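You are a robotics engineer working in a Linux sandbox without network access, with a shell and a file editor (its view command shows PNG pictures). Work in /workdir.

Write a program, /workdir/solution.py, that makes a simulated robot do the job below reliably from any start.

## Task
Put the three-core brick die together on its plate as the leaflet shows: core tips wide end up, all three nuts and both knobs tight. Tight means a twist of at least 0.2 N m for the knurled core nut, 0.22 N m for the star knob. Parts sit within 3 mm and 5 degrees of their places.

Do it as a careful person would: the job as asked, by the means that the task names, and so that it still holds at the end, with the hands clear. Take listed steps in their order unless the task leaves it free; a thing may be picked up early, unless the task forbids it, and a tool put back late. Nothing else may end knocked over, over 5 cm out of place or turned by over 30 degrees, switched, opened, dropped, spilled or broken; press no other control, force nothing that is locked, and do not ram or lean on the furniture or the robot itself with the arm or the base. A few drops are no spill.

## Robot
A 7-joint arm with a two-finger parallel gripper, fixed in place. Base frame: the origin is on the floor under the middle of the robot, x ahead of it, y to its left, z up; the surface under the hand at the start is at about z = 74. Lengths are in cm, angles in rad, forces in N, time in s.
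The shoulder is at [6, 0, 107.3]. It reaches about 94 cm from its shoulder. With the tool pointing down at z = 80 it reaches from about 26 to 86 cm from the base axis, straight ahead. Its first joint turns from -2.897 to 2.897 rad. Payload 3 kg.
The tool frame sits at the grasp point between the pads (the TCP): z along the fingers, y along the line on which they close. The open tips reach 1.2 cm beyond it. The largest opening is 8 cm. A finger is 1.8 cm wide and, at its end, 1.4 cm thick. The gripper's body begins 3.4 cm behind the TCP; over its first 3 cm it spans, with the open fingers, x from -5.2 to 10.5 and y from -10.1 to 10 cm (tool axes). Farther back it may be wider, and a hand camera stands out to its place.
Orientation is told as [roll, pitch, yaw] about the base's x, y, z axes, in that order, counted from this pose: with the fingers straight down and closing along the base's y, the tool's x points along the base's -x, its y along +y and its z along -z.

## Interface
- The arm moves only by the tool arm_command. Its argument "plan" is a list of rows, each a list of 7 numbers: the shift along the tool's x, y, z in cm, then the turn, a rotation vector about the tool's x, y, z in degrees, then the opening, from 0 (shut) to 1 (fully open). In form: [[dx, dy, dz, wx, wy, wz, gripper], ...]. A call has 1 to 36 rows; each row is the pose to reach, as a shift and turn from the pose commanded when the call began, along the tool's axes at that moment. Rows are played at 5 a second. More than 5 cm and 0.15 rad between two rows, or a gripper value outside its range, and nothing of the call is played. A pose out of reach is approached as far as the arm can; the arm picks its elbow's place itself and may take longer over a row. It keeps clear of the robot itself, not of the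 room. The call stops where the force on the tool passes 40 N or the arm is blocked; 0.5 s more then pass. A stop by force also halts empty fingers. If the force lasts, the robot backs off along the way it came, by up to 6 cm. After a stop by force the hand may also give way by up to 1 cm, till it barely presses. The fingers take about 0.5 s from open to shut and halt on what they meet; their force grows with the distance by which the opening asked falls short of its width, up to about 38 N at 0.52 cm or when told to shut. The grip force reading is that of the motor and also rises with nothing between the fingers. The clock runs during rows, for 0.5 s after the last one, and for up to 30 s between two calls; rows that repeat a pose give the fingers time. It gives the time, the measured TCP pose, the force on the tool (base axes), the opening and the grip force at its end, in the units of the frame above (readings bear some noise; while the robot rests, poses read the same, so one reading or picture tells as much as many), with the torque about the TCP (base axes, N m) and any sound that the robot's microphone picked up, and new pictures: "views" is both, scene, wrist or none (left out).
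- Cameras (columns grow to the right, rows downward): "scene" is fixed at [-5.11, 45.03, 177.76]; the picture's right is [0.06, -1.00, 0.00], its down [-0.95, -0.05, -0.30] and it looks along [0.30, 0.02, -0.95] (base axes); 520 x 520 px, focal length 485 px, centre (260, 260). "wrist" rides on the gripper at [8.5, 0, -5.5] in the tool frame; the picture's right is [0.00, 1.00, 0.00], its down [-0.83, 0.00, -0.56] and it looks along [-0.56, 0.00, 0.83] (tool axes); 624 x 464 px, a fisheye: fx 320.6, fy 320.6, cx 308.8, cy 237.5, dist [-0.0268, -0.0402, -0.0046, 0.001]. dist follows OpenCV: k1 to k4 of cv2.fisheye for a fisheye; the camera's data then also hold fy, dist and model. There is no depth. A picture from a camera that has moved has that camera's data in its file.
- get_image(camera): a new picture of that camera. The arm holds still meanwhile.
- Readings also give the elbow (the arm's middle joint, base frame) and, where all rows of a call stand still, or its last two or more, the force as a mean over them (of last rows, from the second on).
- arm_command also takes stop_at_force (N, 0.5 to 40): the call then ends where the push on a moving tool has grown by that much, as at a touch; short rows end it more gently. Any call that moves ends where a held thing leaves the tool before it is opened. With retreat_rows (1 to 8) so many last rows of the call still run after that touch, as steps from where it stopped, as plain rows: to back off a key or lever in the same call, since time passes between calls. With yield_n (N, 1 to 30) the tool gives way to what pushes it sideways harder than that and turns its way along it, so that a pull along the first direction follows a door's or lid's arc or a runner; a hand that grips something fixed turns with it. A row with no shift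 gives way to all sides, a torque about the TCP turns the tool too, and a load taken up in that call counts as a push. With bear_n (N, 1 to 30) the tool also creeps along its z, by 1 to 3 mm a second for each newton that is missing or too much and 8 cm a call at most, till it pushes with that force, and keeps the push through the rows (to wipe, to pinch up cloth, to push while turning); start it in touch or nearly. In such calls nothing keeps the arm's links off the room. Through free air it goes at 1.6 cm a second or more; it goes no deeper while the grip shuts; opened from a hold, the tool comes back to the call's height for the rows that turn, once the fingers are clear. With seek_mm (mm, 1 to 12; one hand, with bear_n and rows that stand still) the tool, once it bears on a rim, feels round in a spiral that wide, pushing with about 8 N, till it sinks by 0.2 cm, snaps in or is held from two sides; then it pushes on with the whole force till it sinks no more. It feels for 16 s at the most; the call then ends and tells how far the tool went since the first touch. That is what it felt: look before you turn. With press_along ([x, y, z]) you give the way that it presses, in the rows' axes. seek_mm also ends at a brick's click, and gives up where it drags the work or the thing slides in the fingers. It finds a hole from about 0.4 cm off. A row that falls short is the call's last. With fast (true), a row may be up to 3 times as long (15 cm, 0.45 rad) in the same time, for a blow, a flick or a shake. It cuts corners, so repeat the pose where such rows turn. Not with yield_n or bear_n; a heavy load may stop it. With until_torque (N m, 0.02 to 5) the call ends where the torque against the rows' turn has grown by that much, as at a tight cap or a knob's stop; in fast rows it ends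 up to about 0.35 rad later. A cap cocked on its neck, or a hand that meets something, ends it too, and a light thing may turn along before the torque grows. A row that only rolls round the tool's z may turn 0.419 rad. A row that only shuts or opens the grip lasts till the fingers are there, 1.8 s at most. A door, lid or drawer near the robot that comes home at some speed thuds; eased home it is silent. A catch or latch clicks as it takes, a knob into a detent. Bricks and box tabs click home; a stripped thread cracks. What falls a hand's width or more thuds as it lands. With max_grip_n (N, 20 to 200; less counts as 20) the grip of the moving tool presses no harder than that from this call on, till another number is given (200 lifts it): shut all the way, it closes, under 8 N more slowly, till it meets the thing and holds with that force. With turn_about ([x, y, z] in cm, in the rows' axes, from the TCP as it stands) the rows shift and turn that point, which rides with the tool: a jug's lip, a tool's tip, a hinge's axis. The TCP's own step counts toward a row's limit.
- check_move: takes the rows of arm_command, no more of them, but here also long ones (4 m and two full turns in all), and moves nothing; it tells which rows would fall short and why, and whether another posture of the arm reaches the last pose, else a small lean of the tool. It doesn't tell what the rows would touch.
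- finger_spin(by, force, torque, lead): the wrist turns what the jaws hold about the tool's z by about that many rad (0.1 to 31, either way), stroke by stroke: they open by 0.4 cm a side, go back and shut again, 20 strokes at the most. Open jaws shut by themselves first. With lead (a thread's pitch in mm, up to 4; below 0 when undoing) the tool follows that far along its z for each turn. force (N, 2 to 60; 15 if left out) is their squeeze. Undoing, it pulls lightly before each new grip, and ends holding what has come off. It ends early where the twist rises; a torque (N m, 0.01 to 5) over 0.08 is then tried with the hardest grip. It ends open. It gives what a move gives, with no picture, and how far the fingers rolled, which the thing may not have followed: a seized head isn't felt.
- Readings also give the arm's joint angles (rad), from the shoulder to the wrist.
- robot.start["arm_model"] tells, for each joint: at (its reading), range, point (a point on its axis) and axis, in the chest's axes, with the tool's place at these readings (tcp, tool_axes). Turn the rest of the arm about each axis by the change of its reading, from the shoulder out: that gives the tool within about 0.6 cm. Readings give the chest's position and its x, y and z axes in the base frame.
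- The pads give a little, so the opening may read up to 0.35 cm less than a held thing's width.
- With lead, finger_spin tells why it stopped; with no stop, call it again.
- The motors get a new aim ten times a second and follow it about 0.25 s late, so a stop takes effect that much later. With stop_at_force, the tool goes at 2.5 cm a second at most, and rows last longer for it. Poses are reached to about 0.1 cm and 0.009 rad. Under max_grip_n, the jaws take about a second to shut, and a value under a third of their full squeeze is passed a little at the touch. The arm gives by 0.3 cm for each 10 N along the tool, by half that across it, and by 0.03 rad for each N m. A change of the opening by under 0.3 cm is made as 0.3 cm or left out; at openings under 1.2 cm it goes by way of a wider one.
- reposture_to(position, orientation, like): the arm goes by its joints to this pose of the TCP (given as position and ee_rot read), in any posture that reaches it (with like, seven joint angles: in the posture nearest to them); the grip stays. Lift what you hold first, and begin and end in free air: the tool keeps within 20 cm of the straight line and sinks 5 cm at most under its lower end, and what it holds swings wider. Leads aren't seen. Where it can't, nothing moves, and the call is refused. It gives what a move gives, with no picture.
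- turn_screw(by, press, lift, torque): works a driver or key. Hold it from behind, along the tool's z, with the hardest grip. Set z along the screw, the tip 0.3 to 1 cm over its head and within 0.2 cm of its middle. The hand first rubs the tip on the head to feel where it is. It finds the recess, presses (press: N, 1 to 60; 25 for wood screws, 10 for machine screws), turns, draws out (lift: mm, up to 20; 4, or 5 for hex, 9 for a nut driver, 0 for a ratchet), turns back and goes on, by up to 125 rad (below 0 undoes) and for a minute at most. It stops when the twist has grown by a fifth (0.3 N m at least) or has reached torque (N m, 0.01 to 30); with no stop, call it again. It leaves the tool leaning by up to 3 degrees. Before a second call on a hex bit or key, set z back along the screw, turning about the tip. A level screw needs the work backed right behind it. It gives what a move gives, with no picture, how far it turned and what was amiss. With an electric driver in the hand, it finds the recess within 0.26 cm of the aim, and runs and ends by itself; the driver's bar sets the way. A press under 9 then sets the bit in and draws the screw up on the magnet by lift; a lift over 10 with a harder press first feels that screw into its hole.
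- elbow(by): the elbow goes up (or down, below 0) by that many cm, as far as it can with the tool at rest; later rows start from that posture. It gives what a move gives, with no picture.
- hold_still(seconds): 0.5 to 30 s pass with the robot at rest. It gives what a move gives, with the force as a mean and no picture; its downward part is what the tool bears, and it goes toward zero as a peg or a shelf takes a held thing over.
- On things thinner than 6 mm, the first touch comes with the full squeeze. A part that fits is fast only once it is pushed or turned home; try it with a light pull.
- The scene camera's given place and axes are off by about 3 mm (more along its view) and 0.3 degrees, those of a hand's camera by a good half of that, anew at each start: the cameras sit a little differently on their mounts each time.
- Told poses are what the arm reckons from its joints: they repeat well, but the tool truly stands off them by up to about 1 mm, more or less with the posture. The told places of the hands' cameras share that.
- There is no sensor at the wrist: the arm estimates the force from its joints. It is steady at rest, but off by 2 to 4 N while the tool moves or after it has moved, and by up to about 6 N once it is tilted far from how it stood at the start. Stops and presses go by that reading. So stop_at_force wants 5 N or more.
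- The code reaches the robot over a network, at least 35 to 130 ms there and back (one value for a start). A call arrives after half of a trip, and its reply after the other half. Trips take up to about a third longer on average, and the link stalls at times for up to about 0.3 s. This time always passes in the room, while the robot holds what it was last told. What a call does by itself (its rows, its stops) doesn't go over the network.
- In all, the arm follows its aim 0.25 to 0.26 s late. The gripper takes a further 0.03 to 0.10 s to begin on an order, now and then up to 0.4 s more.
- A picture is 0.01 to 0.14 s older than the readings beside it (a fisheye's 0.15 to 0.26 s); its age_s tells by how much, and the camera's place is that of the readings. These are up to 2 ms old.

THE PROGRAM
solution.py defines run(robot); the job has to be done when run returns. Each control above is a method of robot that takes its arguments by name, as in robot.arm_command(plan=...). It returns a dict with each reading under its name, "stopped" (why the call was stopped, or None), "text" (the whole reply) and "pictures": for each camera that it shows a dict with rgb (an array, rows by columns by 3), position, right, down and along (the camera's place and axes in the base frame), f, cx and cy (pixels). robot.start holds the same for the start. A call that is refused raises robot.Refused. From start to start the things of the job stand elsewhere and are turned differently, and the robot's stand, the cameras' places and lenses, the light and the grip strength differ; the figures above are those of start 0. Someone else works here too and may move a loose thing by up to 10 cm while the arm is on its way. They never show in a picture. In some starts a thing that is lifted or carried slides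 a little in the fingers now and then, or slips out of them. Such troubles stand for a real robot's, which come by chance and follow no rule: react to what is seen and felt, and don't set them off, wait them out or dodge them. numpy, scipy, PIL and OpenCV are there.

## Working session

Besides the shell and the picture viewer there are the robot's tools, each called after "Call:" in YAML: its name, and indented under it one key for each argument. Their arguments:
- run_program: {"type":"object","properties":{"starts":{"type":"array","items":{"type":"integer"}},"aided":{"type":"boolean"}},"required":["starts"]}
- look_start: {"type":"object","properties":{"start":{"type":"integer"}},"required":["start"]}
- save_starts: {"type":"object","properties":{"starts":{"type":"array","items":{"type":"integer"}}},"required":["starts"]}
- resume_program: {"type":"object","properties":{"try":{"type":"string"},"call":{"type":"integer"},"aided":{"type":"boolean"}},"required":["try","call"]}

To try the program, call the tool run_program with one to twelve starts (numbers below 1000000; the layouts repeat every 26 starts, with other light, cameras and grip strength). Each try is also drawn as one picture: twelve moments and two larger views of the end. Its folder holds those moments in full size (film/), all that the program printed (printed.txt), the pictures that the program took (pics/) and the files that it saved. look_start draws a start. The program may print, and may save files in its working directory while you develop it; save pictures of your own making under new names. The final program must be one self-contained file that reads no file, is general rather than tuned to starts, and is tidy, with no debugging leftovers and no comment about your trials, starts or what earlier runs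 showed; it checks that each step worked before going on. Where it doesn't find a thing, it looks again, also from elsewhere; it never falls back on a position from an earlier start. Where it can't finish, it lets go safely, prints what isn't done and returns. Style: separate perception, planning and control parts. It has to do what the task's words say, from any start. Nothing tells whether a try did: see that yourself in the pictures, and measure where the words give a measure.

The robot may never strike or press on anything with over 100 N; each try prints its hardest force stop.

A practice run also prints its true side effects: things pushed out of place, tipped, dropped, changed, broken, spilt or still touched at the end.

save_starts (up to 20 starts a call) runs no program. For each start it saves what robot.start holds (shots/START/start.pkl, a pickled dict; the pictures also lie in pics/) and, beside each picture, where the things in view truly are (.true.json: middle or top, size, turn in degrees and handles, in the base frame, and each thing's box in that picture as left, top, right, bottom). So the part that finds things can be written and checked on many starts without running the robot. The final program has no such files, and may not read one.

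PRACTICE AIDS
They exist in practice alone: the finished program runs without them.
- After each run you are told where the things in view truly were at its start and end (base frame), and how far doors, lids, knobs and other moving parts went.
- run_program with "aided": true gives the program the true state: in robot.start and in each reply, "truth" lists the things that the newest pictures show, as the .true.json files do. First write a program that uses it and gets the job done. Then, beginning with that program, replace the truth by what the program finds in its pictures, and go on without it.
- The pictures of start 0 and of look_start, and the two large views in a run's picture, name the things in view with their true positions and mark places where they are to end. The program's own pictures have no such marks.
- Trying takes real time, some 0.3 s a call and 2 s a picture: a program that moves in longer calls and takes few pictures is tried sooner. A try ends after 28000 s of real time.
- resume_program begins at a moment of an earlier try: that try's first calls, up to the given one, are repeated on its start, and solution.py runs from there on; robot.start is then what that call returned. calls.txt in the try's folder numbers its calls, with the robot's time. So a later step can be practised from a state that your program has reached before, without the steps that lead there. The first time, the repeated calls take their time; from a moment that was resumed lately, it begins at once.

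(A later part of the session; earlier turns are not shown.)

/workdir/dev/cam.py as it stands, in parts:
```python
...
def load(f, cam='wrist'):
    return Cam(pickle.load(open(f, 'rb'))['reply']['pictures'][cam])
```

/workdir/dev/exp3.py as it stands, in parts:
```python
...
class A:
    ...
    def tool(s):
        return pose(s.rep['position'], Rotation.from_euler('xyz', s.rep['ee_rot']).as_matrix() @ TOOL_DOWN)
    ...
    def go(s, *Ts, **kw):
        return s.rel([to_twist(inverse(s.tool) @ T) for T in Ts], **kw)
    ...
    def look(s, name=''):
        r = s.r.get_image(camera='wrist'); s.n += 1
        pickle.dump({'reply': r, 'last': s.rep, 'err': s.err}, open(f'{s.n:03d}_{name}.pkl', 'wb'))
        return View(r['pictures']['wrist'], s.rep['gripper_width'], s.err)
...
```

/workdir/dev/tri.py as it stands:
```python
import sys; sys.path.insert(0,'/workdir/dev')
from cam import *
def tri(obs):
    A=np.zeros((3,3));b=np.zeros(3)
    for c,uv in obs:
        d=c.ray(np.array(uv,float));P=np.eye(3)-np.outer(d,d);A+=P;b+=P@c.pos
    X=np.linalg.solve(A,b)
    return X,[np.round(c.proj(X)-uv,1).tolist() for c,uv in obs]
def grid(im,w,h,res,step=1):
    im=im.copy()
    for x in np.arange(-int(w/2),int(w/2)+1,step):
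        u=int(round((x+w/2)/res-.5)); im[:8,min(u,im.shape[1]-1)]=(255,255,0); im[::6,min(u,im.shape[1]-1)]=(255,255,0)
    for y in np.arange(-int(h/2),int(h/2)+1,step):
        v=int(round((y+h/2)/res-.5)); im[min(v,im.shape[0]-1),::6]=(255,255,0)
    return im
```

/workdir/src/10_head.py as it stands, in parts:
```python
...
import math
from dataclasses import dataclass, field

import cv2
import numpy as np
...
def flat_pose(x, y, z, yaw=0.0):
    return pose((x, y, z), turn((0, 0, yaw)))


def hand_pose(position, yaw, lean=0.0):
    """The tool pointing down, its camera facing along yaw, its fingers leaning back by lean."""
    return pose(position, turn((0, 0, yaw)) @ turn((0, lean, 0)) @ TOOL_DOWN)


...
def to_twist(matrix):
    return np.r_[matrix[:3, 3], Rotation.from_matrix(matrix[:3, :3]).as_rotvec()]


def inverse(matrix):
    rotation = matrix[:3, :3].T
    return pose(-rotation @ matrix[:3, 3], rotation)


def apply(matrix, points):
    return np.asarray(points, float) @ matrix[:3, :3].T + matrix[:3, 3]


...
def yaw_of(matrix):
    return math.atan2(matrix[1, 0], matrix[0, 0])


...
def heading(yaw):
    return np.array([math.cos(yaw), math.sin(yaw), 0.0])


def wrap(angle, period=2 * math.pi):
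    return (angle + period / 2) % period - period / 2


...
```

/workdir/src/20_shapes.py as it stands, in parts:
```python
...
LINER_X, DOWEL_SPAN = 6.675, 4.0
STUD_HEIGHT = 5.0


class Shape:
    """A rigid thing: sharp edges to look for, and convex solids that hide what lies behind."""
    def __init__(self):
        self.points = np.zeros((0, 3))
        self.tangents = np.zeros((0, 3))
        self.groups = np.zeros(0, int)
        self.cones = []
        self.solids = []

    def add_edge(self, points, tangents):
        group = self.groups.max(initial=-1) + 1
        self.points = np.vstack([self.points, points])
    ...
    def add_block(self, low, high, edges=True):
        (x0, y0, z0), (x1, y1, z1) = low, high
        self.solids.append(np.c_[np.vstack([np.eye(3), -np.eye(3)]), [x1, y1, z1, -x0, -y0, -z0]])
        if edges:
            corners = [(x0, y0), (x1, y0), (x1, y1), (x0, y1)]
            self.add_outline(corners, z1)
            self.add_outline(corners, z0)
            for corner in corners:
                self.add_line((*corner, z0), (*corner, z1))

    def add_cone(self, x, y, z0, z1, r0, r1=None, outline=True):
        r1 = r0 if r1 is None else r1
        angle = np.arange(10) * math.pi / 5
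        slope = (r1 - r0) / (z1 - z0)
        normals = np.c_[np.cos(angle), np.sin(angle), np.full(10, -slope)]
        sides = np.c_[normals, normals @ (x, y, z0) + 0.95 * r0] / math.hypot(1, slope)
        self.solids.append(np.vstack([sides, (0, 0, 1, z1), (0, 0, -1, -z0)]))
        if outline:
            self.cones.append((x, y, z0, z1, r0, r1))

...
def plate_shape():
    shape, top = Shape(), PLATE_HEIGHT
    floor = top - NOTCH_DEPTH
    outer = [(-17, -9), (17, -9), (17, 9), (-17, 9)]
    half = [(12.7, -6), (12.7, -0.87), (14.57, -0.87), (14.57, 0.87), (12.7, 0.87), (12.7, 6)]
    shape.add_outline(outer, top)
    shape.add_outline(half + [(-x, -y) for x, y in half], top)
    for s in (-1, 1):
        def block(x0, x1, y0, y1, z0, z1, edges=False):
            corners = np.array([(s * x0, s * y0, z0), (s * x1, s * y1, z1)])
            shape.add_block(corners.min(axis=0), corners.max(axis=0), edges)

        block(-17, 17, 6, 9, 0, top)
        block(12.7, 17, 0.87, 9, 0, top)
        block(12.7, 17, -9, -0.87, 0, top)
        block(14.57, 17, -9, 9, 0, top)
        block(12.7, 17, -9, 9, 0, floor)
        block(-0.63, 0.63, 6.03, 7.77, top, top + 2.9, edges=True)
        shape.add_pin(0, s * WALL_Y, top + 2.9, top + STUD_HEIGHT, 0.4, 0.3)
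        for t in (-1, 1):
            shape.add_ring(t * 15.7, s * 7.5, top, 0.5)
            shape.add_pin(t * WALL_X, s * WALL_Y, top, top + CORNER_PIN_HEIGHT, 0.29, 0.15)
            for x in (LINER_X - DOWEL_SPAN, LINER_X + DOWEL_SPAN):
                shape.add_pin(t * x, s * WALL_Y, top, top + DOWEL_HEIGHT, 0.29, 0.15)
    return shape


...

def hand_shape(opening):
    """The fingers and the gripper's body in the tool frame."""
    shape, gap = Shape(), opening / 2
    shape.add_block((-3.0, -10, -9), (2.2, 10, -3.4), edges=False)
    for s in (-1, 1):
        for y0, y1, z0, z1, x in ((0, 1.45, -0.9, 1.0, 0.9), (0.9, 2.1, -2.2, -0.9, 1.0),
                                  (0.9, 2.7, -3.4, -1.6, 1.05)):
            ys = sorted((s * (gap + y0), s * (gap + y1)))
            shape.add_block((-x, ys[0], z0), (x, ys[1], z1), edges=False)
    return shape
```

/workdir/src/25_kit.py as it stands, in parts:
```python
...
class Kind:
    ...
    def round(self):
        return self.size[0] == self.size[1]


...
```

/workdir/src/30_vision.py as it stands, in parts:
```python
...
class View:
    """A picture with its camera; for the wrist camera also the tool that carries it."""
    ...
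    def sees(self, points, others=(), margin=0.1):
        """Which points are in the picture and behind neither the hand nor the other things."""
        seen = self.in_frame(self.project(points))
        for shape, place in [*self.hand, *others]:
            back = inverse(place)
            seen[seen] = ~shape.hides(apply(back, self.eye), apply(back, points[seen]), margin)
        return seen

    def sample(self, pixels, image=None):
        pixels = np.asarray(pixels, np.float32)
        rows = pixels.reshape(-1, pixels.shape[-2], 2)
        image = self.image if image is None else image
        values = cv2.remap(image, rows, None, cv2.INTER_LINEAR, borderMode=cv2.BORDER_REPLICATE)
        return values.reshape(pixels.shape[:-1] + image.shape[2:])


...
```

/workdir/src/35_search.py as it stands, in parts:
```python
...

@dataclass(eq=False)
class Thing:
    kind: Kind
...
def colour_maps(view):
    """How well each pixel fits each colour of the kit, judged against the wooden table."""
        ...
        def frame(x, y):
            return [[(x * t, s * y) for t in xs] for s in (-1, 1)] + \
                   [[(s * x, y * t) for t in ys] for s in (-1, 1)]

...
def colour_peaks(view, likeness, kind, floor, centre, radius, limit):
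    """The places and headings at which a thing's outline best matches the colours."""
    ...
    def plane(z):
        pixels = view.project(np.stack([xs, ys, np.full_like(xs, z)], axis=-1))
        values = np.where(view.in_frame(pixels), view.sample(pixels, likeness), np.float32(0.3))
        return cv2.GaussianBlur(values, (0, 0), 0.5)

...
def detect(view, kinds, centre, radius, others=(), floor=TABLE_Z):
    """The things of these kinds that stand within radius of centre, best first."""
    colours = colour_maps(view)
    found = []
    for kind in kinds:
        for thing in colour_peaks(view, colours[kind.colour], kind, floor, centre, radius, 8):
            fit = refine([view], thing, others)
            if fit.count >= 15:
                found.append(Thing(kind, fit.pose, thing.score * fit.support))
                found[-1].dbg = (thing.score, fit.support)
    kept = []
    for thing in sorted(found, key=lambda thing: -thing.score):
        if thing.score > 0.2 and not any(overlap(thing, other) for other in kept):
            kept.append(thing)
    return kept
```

View /workdir/start0/pics/000_scene.png

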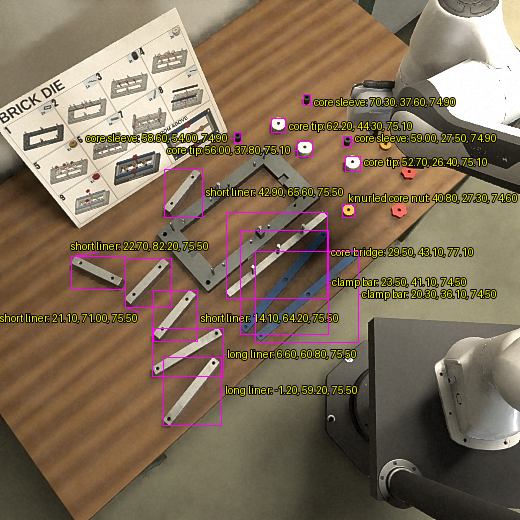

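View /workdir/start0/pics/000_wrist.png

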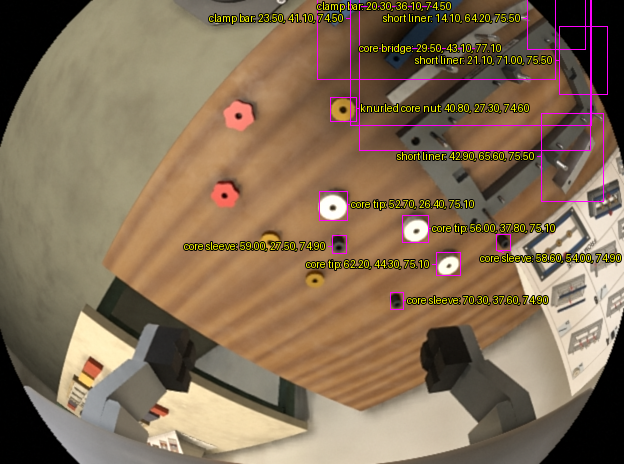

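```bash
cd /workdir && cat dev/sheet.py; ls runs/005_start0 runs/005_start0/film; cat runs/005_start0/printed.txt | cut -c1-260; cat runs/005_start0/calls.txt | head -20 | cut -c1-200; python -c "
import pickle
s=pickle.load(open('shots/0/start.pkl','rb'))
for k,v in s.items():
    if k not in('pictures','text'): print(k,v)
print(s['text'])
"
```

```text
import sys; sys.path.insert(0,'/workdir/dev')
from tri import *
def sheet(ims,cols,out='/workdir/tmp/a.png',labels=None):
    h=max(i.shape[0] for i in ims);w=max(i.shape[1] for i in ims)
    rows=(len(ims)+cols-1)//cols
    S=np.zeros((rows*h,cols*w,3),np.uint8)
    for k,i in enumerate(ims):
        i=np.ascontiguousarray(i)
        if labels: cv2.putText(i,str(labels[k]),(3,14),0,0.5,(255,255,0),1)
        S[k//cols*h:k//cols*h+i.shape[0],k%cols*w:k%cols*w+i.shape[1]]=i
    cv2.imwrite(out,S[:,:,::-1])
def br(x,g=0.7): return (255*(x/255.)**g).astype(np.uint8)
def zoom(c,P,half=50,s=4):
    u,v=c.proj(np.array(P,float)); 
    im=cv2.getRectSubPix(c.rgb,(2*half,2*half),(float(u),float(v)))
    return cv2.resize(im,None,fx=s,fy=s,interpolation=cv2.INTER_CUBIC)
runs/005_start0:
001_cal.pkl
002_cal.pkl
003_cal.pkl
004_cal.pkl
005_bridge_hover.pkl
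006_bridge_at.pkl
007_bridge_lift.pkl
008_bridge_seat.pkl
009_bridge_seat.pkl
010_bridge_seat.pkl
011_bridge_in.pkl
012_bridge_done.pkl
013_sleeve_hover.pkl
014_sleeve_at.pkl
015_sleeve_lift.pkl
016_sleeve_seat.pkl
017_sleeve_seat.pkl
018_sleeve_seat.pkl
019_sleeve_in.pkl
020_sleeve_done.pkl
021_tip_hover.pkl
022_tip_at.pkl
023_tip_lift.pkl
024_tip_seat.pkl
025_tip_seat.pkl
026_tip_seat.pkl
027_tip_in.pkl
028_tip_done.pkl
029_nut_hover.pkl
030_nut_at.pkl
031_nut_lift.pkl
032_nut_seat.pkl
033_nut_seat.pkl
034_nut_seat.pkl
035_nut_in.pkl
036_spin.pkl
037_spin.pkl
038_spin.pkl
039_spin.pkl
040_nut_done.pkl
calls.txt
film
film.png
pics
printed.txt
solution.py

runs/005_start0/film:
00_0s.png
01_12s.png
02_23s.png
03_36s.png
04_47s.png
05_61s.png
06_66s.png
07_80s.png
08_90s.png
09_151s.png
10_241s.png
11_290s.png
mount [ 0.04  -0.122  0.128  0.001 -0.    -0.   ] [37.997 52.135 74.011  0.     0.    -0.786]
step 0 0.03 [0. 0. 0. 0. 0. 0.]
step 0 0.03 [ 0.064 -0.006  0.02   0.     0.     0.   ]
step 0 0.03 [0. 0. 0. 0. 0. 0.]
step 0 -0.09 [0. 0. 0. 0. 0. 0.]
step 1 0.03 [-0.043  0.028 -0.01   0.     0.     0.   ]
step 1 0.03 [0. 0. 0. 0. 0. 0.]
step 1 -0.06 [0. 0. 0. 0. 0. 0.]
step 5 0.002 [0. 0. 0. 0. 0. 0.]
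step 5 0.002 [0. 0. 0. 0. 0. 0.]
step 5 0.002 [ 0.     0.     0.    -0.    -0.102  0.8  ]
step 5 -0.006 [ 0.     0.     0.    -0.1    0.003 -0.8  ]
step 0 0 [ 0.    0.   -0.01  0.    0.    0.  ]
step 0 0 [ 0.   -0.    0.01  0.    0.    0.  ]
bridge hover [29.48  43.104 74.015  0.     0.    -0.802] 0.7871431708335876
  at part 35.6 [29.47, 43.1, 78.6] [-0.002, -0.005, 0.773] F [0.5, 0.3, 0.7] T [-0.03, -0.02, 0.02] w 3.25 0.1 {'mean force': [0.56, 0.25, 0.56]}
  miss [ 0.01   0.004  0.015  0.199 -0.5   -0.448]
  both [ 0.017  0.001  0.042  0.    -0.     0.108] 0.717770516872406
  hand [  0.044  -0.011   4.557   0.311   0.597 157.509]
  shut 37.1 [29.48, 43.09, 78.6] [-0.002, -0.005, 0.773] F [0.7, 0.4, 0.8] T [-0.05, 0.0, 0.02] w 0.76 38.1 {'mean force': [0.64, 0.27, 0.7]}
  lifted 38.7 [29.48, 43.04, 86.99] [-0.002, -0.005, 0.773] F [0.4, -0.7, -5.6] T [0.06, -0.03, 0.03] w 0.76 37.9 {'mean force': [0.28, -0.34, -5.02]}
  inhand [  0.002   0.005   4.567  -0.588  -0.185 157.67 ] 0.657932460308075 [0.014 0.013 0.009 0.142 0.338 0.15 ]
  plate [-0.015 -0.019  0.007  0.139  0.006  0.087] 0.92 held [-0.005  0.006  0.005  0.259  0.071  0.027] 0.69 off [0.003 0.102 0.041 0.208 0.142 0.161]
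  plate [-0.015 -0.006  0.029  0.18  -0.029  0.044] 0.93 held [-0.002  0.005  0.005  0.178  0.15   0.104] 0.69 off [ 0.013 -0.05  -0.018  0.112  0.22   0.253]
  plate [-0.032  0.007  0.019  0.234  0.004  0.11 ] 0.91 held [-0.004  0.006  0.004  0.26   0.028 -0.   ] 0.7 off [-0.062  0.01   0.011  0.143  0.097 -0.74 ]
down 45.3 [38.02, 52.14, 79.53] [-0.002, 0.001, 0.783] F [1.1, -1.7, -0.1] T [0.12, 0.09, 0.27] w 0.76 37.8 {}
left -0.049087749480534626
sleeve hover [58.64  54.096 74.006  0.    -0.     0.   ] 0.9476460814476013
  at part 54.8 [58.69, 54.02, 75.66] [0.003, -0.002, 0.784] F [1.0, -0.4, 1.7] T [-0.04, 0.06, 0.12] w 4.28 0.2 {'mean force': [0.8, -0.3, 1.37]}
  miss [ 0.018 -0.089  0.096 -0.3   -0.2    0.14 ]
  both [-0.014 -0.009  0.034  0.    -0.     0.   ] 0.9061588644981384
  hand [ 0.01   0.058  1.632  0.497  0.007 78.501]
  shut 56.2 [58.66, 54.06, 75.67] [0.0, 0.0, 0.784] F [0.7, 0.2, 0.6] T [-0.09, 0.05, 0.08] w 1.69 38.1 {'mean force': [0.64, -0.06, 0.81]}
  lifted 58.0 [58.65, 54.02, 87.01] [0.0, 0.0, 0.784] F [1.0, -0.3, -0.3] T [0.1, 0.0, -0.02] w 1.69 38.1 {'mean force': [0.58, -0.25, 0.15]}
  inhand [ 0.008 -0.002  1.646 -0.155 -0.347 78.498] 1.0 [0.049 0.01  0.033 1.32  0.981 3.   ]
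  plate [ 0.011 -0.004  0.001  0.118  0.075  0.145] 0.87 held [ 0.044 -0.05  -0.014  0.186 -0.126 -0.001] 0.92 off [ 0.004  0.015  0.05   0.014  0.063 -0.362]
  plate [-0.003 -0.013  0.036  0.151  0.062  0.147] 0.85 held [ 0.044 -0.051 -0.014  0.21  -0.1   -0.001] 0.9 off [ 0.004  0.012 -0.054  0.035  0.089 -0.369]
  plate [ 0.007 -0.003  0.03   0.163  0.055  0.206] 0.87 held [ 0.044 -0.05  -0.013  0.185 -0.137 -0.001] 0.94 off [ 0.005  0.011  0.042 -0.002  0.059 -0.376]
   stopped: stopped in row 2: the force on the tool changed by as much as was asked; the commanded pose now lies on the row's line, as far along as the tool got
down 65.3 [43.12, 47.08, 81.02] [0.005, -0.002, 0.782] F [-0.5, -1.1, 1.8] T [0.02, -0.01, 0.03] w 1.69 38.5 {'stopped in row 2': "the force on the tool changed by as much as was asked; the commanded pose now lies on the row's line, as far along as the tool go
left 3.1524405376325007
tip hover [56.076 37.763 73.993  0.    -0.     0.   ] 0.8787878751754761
  at part 73.7 [56.09, 37.74, 75.86] [0.002, 0.0, 0.785] F [1.0, 0.1, 1.0] T [0.05, 0.06, 0.08] w 5.89 0.1 {'mean force': [0.53, -0.09, 0.49]}
  miss [ 0.007 -0.026  0.033 -0.2   -0.     0.04 ]
  both [-0.019  0.004  0.038  0.     0.     0.   ] 0.8145695328712463
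  hand [ 0.003  0.011  1.814  0.246 -0.101 78.592]
  shut 75.2 [56.09, 37.75, 75.86] [0.002, 0.0, 0.785] F [0.7, 0.2, 0.8] T [0.05, 0.08, 0.05] w 3.29 37.7 {'mean force': [0.8, 0.08, 0.83]}
  lifted 77.0 [56.01, 37.78, 87.02] [0.002, 0.0, 0.785] F [1.1, 0.7, -0.1] T [0.0, 0.1, -0.06] w 3.29 37.3 {'mean force': [0.53, -0.03, 0.25]}
  inhand [ 0.038 -0.005  1.787  1.343  2.746 78.591] 0.8446676135063171 [0.036 0.01  0.023 1.001 0.548 3.   ]
  plate [ 0.003 -0.006  0.037  0.165  0.044  0.155] 0.86 held [ 0.013 -0.019 -0.004  0.062  0.229  0.   ] 0.62 off [ 0.023 -0.03  -0.075 -0.076  0.315 -0.153]
  plate [-0.008 -0.007  0.038  0.155  0.075  0.198] 0.84 held [ 0.012 -0.018 -0.002 -0.123  0.249  0.001] 0.64 off [ 0.026 -0.029 -0.062 -0.279  0.305 -0.197]
  plate [ 0.001 -0.019  0.005  0.134  0.08   0.115] 0.85 held [ 0.008 -0.016 -0.004 -0.274  0.165  0.001] 0.67 off [ 0.017  0.07   0.016 -0.439  0.236 -0.128]
   stopped: stopped in row 1: the force on the tool changed by as much as was asked; the commanded pose now lies on the row's line, as far along as the tool got
down 83.7 [43.17, 47.17, 82.89] [0.002, 0.0, 0.785] F [1.1, 0.1, 0.7] T [-0.07, 0.08, 0.09] w 3.29 38.1 {'stopped in row 1': "the force on the tool changed by as much as was asked; the commanded pose now lies on the row's line, as far along as the tool got"}
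left 3.0662956615294945
nut hover [40.828 27.294 74.007 -0.    -0.    -0.   ] 0.8467240333557129
  at part 92.0 [40.88, 27.31, 75.37] [-0.004, -0.004, 0.786] F [0.1, 0.9, 0.2] T [-0.14, 0.0, 0.05] w 5.19 0.1 {'mean force': [0.34, 0.41, 0.26]}
  miss [-0.048 -0.025 -0.013  0.4   -0.4   -0.059]
  both [-0.024 -0.009  0.041  0.    -0.     0.   ] 0.7766761779785156
  hand [ 0.061  0.     1.333 -0.102  0.375 78.565]
  shut 93.5 [40.89, 27.3, 75.35] [-0.004, -0.004, 0.786] F [0.6, 1.0, 0.4] T [-0.13, 0.02, 0.04] w 2.56 37.5 {'mean force': [0.52, 1.04, 0.35]}
  lifted 95.3 [40.82, 27.32, 87.02] [-0.003, -0.004, 0.784] F [0.0, 0.3, -0.6] T [-0.03, -0.06, 0.01] w 2.56 38.1 {'mean force': [-0.02, -0.02, -0.38]}
  inhand [ 0.075 -0.012  1.301  0.526 -0.44  78.564] 0.7056652903556824 [0.107 0.011 0.068 1.501 1.443 3.   ]
  plate [0.004 0.001 0.022 0.098 0.075 0.16 ] 0.86 held [ 0.005  0.005  0.01   0.052 -0.146  0.   ] 0.71 off [ 0.063  0.057  0.029 -0.097 -0.122 -0.174]
  plate [ 0.004 -0.011  0.034  0.149  0.067  0.166] 0.85 held [ 0.004  0.006  0.011  0.026 -0.094  0.   ] 0.72 off [-0.038  0.048  0.027 -0.162 -0.024 -0.165]
  plate [-0.026 -0.004  0.011  0.16   0.037  0.137] 0.86 held [ 0.005  0.005  0.01  -0.042 -0.11  -0.   ] 0.68 off [-0.025 -0.058  0.01  -0.196 -0.029 -0.145]
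   stopped: stopped in row 1: the force on the tool changed by as much as was asked; the commanded pose now lies on the row's line, as far along as the tool got
down 102.2 [43.1, 47.06, 82.22] [-0.002, -0.005, 0.784] F [0.1, -0.7, 1.4] T [0.1, -0.04, 0.05] w 2.56 38.1 {'stopped in row 1': "the force on the tool changed by as much as was asked; the commanded pose now lies on the row's line, as far along as the tool got
left 0.6595786714078287
spin 151.3 [43.08, 46.94, 82.08] [-0.021, 0.004, 1.346] F [0.3, -0.6, 0.5] T [0.04, -0.08, -0.08] w 4.09 0.1 {'mean force': [0.27, -0.66, 0.45], 'fingers rolled': 12.008, 'strokes': 6}
left 0.5195786714078281
spin 192.1 [43.03, 47.03, 81.96] [0.003, -0.007, -1.238] F [0.6, -1.2, 0.6] T [0.2, -0.06, 0.16] w 4.05 0.0 {'mean force': [0.65, -0.91, 0.16], 'fingers rolled': 12.008, 'strokes': 5}
left 0.39957867140782355
spin 240.7 [43.05, 46.96, 81.84] [-0.012, -0.009, -0.681] F [0.6, 0.3, 0.0] T [-0.05, -0.09, -0.03] w 3.94 0.1 {'mean force': [0.78, 0.17, -0.05], 'fingers rolled': 12.008, 'strokes': 5}
left 0.2795786714078332
spin 287.4 [43.14, 47.0, 81.89] [0.0, 0.012, 0.953] F [0.2, -0.9, 0.3] T [0.03, -0.11, -0.02] w 3.98 0.0 {'mean force': [0.08, -0.86, 0.3], 'fingers rolled': 5.69, 'strokes': 5}
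left 0.32957867140783037
time: 287.4
position: [43.14, 47.0, 81.89]
ee_rot: [0.0, 0.012, 0.953]
ft_force: [0.2, -0.9, 0.3]
mean force: [0.08, -0.86, 0.3]
torque: [0.03, -0.11, -0.02]
gripper_width: 3.98
gripper_force: 0.0
joint angles: [0.716, 0.548, 0.185, 2.016, -0.171, 0.604, 0.063]
elbow: [22.73, 16.51, 130.0]
chest position: [0.0, -0.01, 107.28]
chest axes: [[1.0, 0.0, 0.0], [0.0, 1.0, 0.0], [0.0, 0.0, 1.0]]
fingers rolled: 5.69
strokes: 5
stopped: the twist at the wrist rose to the torque asked for
1 3.0 s arm_command
2 3.0 s get_image
3 5.8 s arm_command
4 5.9 s get_image
5 8.7 s arm_command
6 8.8 s get_image
7 11.6 s arm_command
8 11.7 s get_image
9 15.2 s arm_command
10 16.4 s arm_command
11 17.6 s arm_command
12 18.7 s arm_command
13 19.9 s arm_command
14 21.1 s arm_command
15 22.3 s arm_command
16 23.4 s arm_command
17 24.6 s arm_command
18 25.8 s arm_command
19 27.0 s arm_command
20 28.2 s arm_command
stopped None
time 0.0
position [42.47, 23.48, 105.24]
ee_rot [0.0, 0.0, 0.0]
ft_force [0.0, 0.0, 0.0]
torque [0.0, 0.0, 0.0]
gripper_width 8.0
gripper_force 0.2
joint angles [0.543, -0.321, 0.028, 2.466, 0.01, 0.997, 0.564]
elbow [4.0, -0.91, 139.89]
chest position [0.0, -0.01, 107.28]
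chest axes [[1.0, 0.0, 0.0], [0.0, 1.0, 0.0], [0.0, 0.0, 1.0]]
arm_model {'at': [0.54262, -0.32114, 0.02845, 2.4665, 0.01065, 0.99588, 0.56409], 'range': [[-2.86234, 2.86234], [-1.72788, 1.72788], [-2.86234, 2.86234], [0.10472, 3.03687], [-2.86234, 2.86234], [-0.57596, 3.12414], [-3.64774, 2.07694]], 'point': [[6.0, 0.0, 0.0], [6.0, 0.0, 0.0], [-2.54, -5.15, 29.98], [4.04, -0.91, 32.59], [35.02, 18.79, 18.64], [35.02, 18.79, 18.64], [42.46, 23.49, 7.95]], 'axis': [[0.0, 0.0, 1.0], [-0.5164, 0.8564, 0.0], [-0.2704, -0.163, 0.9489], [-0.5393, 0.8421, -0.009], [0.7095, 0.4486, -0.5434], [-0.5345, 0.8452, -0.0001], [0.0004, 0.0001, -1.0]], 'slides': [False, False, False, False, False, False, False], 'tcp': [42.47, 23.49, -2.05], 'tool_axes': [[-1.0, 0.0001, -0.0004], [0.0001, 1.0, 0.0001], [0.0004, 0.0001, -1.0]]}
time: 0.0
position: [42.47, 23.48, 105.24]
ee_rot: [0.0, 0.0, 0.0]
ft_force: [0.0, 0.0, 0.0]
torque: [0.0, 0.0, 0.0]
gripper_width: 8.0
gripper_force: 0.2
joint angles: [0.543, -0.321, 0.028, 2.466, 0.01, 0.997, 0.564]
elbow: [4.0, -0.91, 139.89]
chest position: [0.0, -0.01, 107.28]
chest axes: [[1.0, 0.0, 0.0], [0.0, 1.0, 0.0], [0.0, 0.0, 1.0]]
```

```bash
cd /workdir && cat > dev/t_stat.py <<'EOF'
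import sys; sys.path.insert(0,'/workdir/dev')
from dbg import *
D=pickle.load(open('tmp/det.pkl','rb'))
print(len(D))
for i in range(26):
    s=pickle.load(open(f'shots/{i}/start.pkl','rb'))
    am=s['arm_model']; sh=np.array(s['chest position'])+np.array(am['point'][1])
    tr=json.load(open(f'shots/{i}/pics/000_scene.true.json'))['things']
    b=[t for t in tr if t['name']=='core bridge']
    pl=[p for n,p,sc in D.get(i,[]) if n=='plate' and sc>0.6]
    msg=''
    if pl:
        P=pl[0]; az=math.atan2(P[1,3],P[0,3]-6)
        if heading(az)@P[:3,1]<0: P=P@flat_pose(0,0,0,math.pi)
        L=np.array([apply(inverse(P),t['centre']) for t in tr])
        msg='r %.0f az %.0f rel %.0f x %.0f..%.0f y %.0f..%.0f'%(np.hypot(P[1,3],P[0,3]-6),math.degrees(az),math.degrees(wrap(yaw_of(P)+math.pi/2-az)),L[:,0].min(),L[:,0].max(),L[:,1].min(),L[:,1].max())
    print(i,sh.round(1),s['position'],s['ee_rot'],np.round(s['joint angles'][6],2),msg)
print(json.dumps(tr[0]))
EOF
python dev/t_stat.py; ls runs/005_start0/pics | head -5; cat runs/005_start0/pics/$(ls runs/005_start0/pics | grep json | sed -n 3p)
```

```text
26
0 [  6.   -0.  107.3] [42.47, 23.48, 105.24] [0.0, 0.0, 0.0] 0.56 r 61 az 59 rel -14 x -32..34 y -24..16
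1 [  6.    0.  107.3] [47.53, 18.31, 102.66] [0.0, 0.002, -0.002] 0.42 r 57 az 60 rel -15 x -39..50 y -25..14
2 [  6.    0.  107.3] [21.71, 51.12, 98.26] [0.0, 0.002, -0.002] 1.27 r 59 az 50 rel -4 x -40..40 y -23..18
3 [  6.    0.  107.3] [45.01, 18.14, 104.26] [0.0, 0.0, 0.0] 0.43 r 66 az 58 rel -13 x -31..37 y -25..21
4 [  6.    0.  107.3] [12.32, 39.14, 101.71] [0.0, 0.002, -0.001] 1.4 
5 [  6.    0.  107.3] [5.01, 39.15, 105.26] [-0.002, 0.002, 0.001] 1.43 r 61 az 58 rel -13 x -38..32 y -24..15
6 [  6.    0.  107.3] [34.71, 34.45, 104.85] [0.0, 0.002, -0.004] 0.9 
7 [  6.   -0.  107.3] [8.3, 45.62, 106.16] [0.0, 0.0, 0.0] 1.44 r 60 az 54 rel -9 x -37..34 y -25..19
8 [  6.    0.  107.3] [43.58, 7.92, 105.61] [0.0, 0.0, 0.0] 0.2 
9 [  6.   -0.  107.3] [42.12, -15.67, 106.75] [0.0, 0.0, 0.0] -0.38 
10 [  6.    0.  107.3] [7.09, 38.1, 100.38] [0.0, 0.0, 0.0] 1.42 r 59 az 49 rel -5 x -37..37 y -24..15
11 [  6.    0.  107.3] [33.09, -35.41, 108.64] [0.002, -0.002, 0.002] -0.6 
12 [  6.    0.  107.3] [41.27, 0.89, 104.77] [0.0, 0.0, 0.0] 0.02 r 51 az -32 rel -13 x -31..43 y -25..13
13 [  6.    0.  107.3] [44.94, 17.55, 109.13] [0.0, 0.0, 0.0] 0.42 r 58 az 64 rel -19 x -34..47 y -24..14
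14 [  6.   -0.  107.3] [29.68, 46.69, 102.12] [-0.002, 0.0, 0.002] 1.1 r 57 az 21 rel -21 x -40..41 y -23..15
15 [  6.    0.  107.3] [42.64, 21.27, 105.73] [0.0, 0.0, 0.0] 0.52 
16 [  6.    0.  107.3] [41.96, 36.7, 104.49] [0.0, 0.0, 0.0] 0.8 
17 [  6.   -0.  107.3] [35.05, 36.6, 107.47] [0.0, 0.0, 0.0] 0.9 
18 [  6.    0.  107.3] [46.06, -1.46, 99.14] [0.0, 0.0, 0.0] -0.03 
19 [  6.    0.  107.3] [51.15, -12.41, 103.77] [0.0, 0.0, 0.0] -0.17 r 50 az -38 rel -7 x -32..31 y -24..23
20 [  6.   -0.  107.3] [39.54, 11.7, 106.95] [-0.002, 0.002, -0.002] 0.34 r 55 az 55 rel -10 x -32..49 y -23..25
21 [  6.    0.  107.3] [17.01, 44.73, 102.58] [0.0, -0.002, 0.002] 1.33 
22 [  6.    0.  107.3] [43.92, 6.01, 101.82] [0.0, 0.0, 0.0] 0.15 r 60 az 49 rel -4 x -35..44 y -24..19
23 [  6.    0.  107.3] [17.84, 35.1, 100.3] [-0.002, 0.002, -0.002] 1.24 r 64 az 44 rel 1 x -43..35 y -23..20
24 [  6.    0.  107.3] [22.49, 43.53, 107.16] [0.0, 0.0, 0.0] 1.21 
25 [  6.    0.  107.3] [47.1, 11.72, 101.08] [0.0, 0.0, 0.0] 0.27 r 56 az 54 rel -9 x -33..35 y -23..18
{"name": "core bridge", "centre": [26.9, 37.8, 77.1], "size": [29.0, 1.6, 6.2], "yaw": -40.0, "tilt": 0, "foot_top_z": [74.0, 80.2], "box": [213, 270, 331, 374]}
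000_scene.json
000_scene.png
000_wrist.json
000_wrist.png
002_wrist.json
{"position": [34.82, 55.26, 96.44], "right": [0.7066, 0.7077, 0.0014], "down": [0.5866, -0.5868, 0.5582], "along": [0.3959, -0.3935, -0.8298], "f": 320.6, "cx": 308.8, "cy": 237.5, "fy": 320.6, "dist": [-0.0268, -0.0402, -0.0046, 0.001], "model": "fisheye", "age_s": 0.184}
```

```bash
cd /workdir && python - <<'EOF'
import re
s=open('src/20_shapes.py').read()
s=s.replace("""        self.solids = []

""","""        self.solids = []
        self.hulls = []

""")
s=s.replace("""        if edges:
            corners = [(x0, y0)""","""        self.hulls.append(np.array(list(product(*zip(low, high))), float))
        if edges:
            corners = [(x0, y0)""")
s=s.replace("""        if outline:
            self.cones""","""        self.hulls.append(np.vstack([normals * (r, r, 0) + (x, y, z) for z, r in ((z0, r0), (z1, r1))]))
        if outline:
            self.cones""")
i=s.index("def hand_shape")
s=s[:i]+'''def leaflet_shape(length):
    """A sheet that leans back from its foot, as a flight of narrow steps."""
    shape = Shape()
    for y in np.arange(0, LEAFLET_SIDE * math.cos(LEAFLET_SLOPE), 0.5):
        top = (y + 0.5) * math.tan(LEAFLET_SLOPE) + 1
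        shape.add_block((-length / 2, y, 0), (length / 2, y + 2, top), edges=False)
    return shape


def finger_blocks(opening):
    blocks = []
    for y0, y1, z0, z1, x in ((0, 1.45, -0.9, 1.1, 0.9), (0.9, 2.1, -2.2, -0.9, 1.0),
                              (0.9, 2.7, -3.4, -1.6, 1.05)):
        y0, y1 = y0 + opening / 2, y1 + opening / 2
        blocks += [((-x, y0, z0), (x, y1, z1)), ((-x, -y1, z0), (x, -y0, z1))]
    return blocks


def hand_shape(opening):
    """What the wrist camera sees of the gripper, in the tool frame."""
    shape = Shape()
    for low, high in [((-3.0, -10, -9), (2.2, 10, -3.4)), *finger_blocks(opening)]:
        shape.add_block(low, high, edges=False)
    return shape


'''
s=s.replace("STUD_HEIGHT = 5.0\n","STUD_HEIGHT = 5.0\nPOST_HEIGHT = 2.9\nLEAFLET_SIDE, LEAFLET_SLOPE = 29.7, math.radians(62)\n")
s=s.replace("top, top + 2.9, edges=True","top, top + POST_HEIGHT, edges=True").replace("top + 2.9, top + STUD_HEIGHT","top + POST_HEIGHT, top + STUD_HEIGHT")
open('src/20_shapes.py','w').write(s)

s=open('src/10_head.py').read()
s=s.replace("from dataclasses import dataclass, field\n","from dataclasses import dataclass\nfrom itertools import product\n")
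open('src/10_head.py','w').write(s)

s=open('src/30_vision.py').read()
s=s.replace('''    def sample(self, pixels, image=None):''','''    def on_level(self, pixels, z):
        """Where the rays of these pixels come down to the height z."""
        rays = self.rays(pixels)
        return self.eye + rays * (z - self.eye[2]) / rays[..., 2:].clip(max=-0.05)

    def clear_pixels(self, others, floor):
        """A mask of the pixels that show the floor level, not the hand or one of the others."""
        rows, columns = self.rgb.shape[:2]
        pixels = np.stack(np.meshgrid(np.arange(1.5, columns, 4), np.arange(1.5, rows, 4)), axis=-1)
        seen = self.sees(self.on_level(pixels.reshape(-1, 2), floor), others, margin=0.0)
        return cv2.resize(seen.reshape(pixels.shape[:2]).astype(np.float32), (columns, rows)) > 0.5

    def sample(self, pixels, image=None):''')
open('src/30_vision.py','w').write(s)

s=open('src/35_search.py').read()
s=s.replace("""                found[-1].dbg = (thing.score, fit.support)
""","")
s=s.replace("""    colours = colour_maps(view)
    found = []
    for kind in kinds:
        for thing in colour_peaks(view, colours[kind.colour], kind, floor, centre, radius, 8):
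""","""    colours, clear = colour_maps(view), view.clear_pixels(others, floor)
    found = []
    for kind in kinds:
        likeness = np.where(clear, colours[kind.colour], UNKNOWN)
        for thing in colour_peaks(view, likeness, kind, floor, centre, radius, 8):
""")
s=s.replace("view.sample(pixels, likeness), np.float32(0.3))","view.sample(pixels, likeness), UNKNOWN)")
s=s.replace("""@dataclass(eq=False)
class Thing:""","""UNKNOWN = np.float32(0.3)


@dataclass(eq=False)
class Thing:""")
open('src/35_search.py','w').write(s)
EOF
cat > /tmp/survey_run.py <<'EOF'
import pickle
def run(robot):
    a = A(robot)
    v = View(robot.start['pictures']['scene']); w = View(robot.start['pictures']['wrist'], 8.0)
    c = v.on_level(v.centre, 74)
    pl = detect(v, [PLATE], c, 30); pw = detect(w, [PLATE], c, 30)
    print('scene', [round(p.score, 2) for p in pl], 'wrist', [round(p.score, 2) for p in pw])
    az = math.atan2(c[1], c[0] - 6)
    a.go(hand_pose(np.r_[a.tool[:2, 3], 106], 0), hand_pose(np.r_[c[:2] - 12 * heading(az)[:2], 106], az, 0.25), hold=2)
    w = a.look('first'); pw = detect(w, [PLATE], c, 30); print('wrist', [round(p.score, 2) for p in pw])
    P = pw[0].pose
    if heading(az) @ P[:3, 1] < 0: P = P @ flat_pose(0, 0, 0, math.pi)
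    print(to_twist(P)); yaw = yaw_of(P) + math.pi / 2
    for x in (-26, 0, 26):
        a.go(hand_pose(apply(P, (x, -9, 26)), yaw, 0.2), hold=2); a.look('survey')
    pickle.dump(P, open('plate.pkl', 'wb'))
EOF
cat src/[0-9]*.py <(sed -n '1,/^K = /p' dev/exp3.py) /tmp/survey_run.py > solution.py; python -c "import solution"
```

```text
(no output)
```

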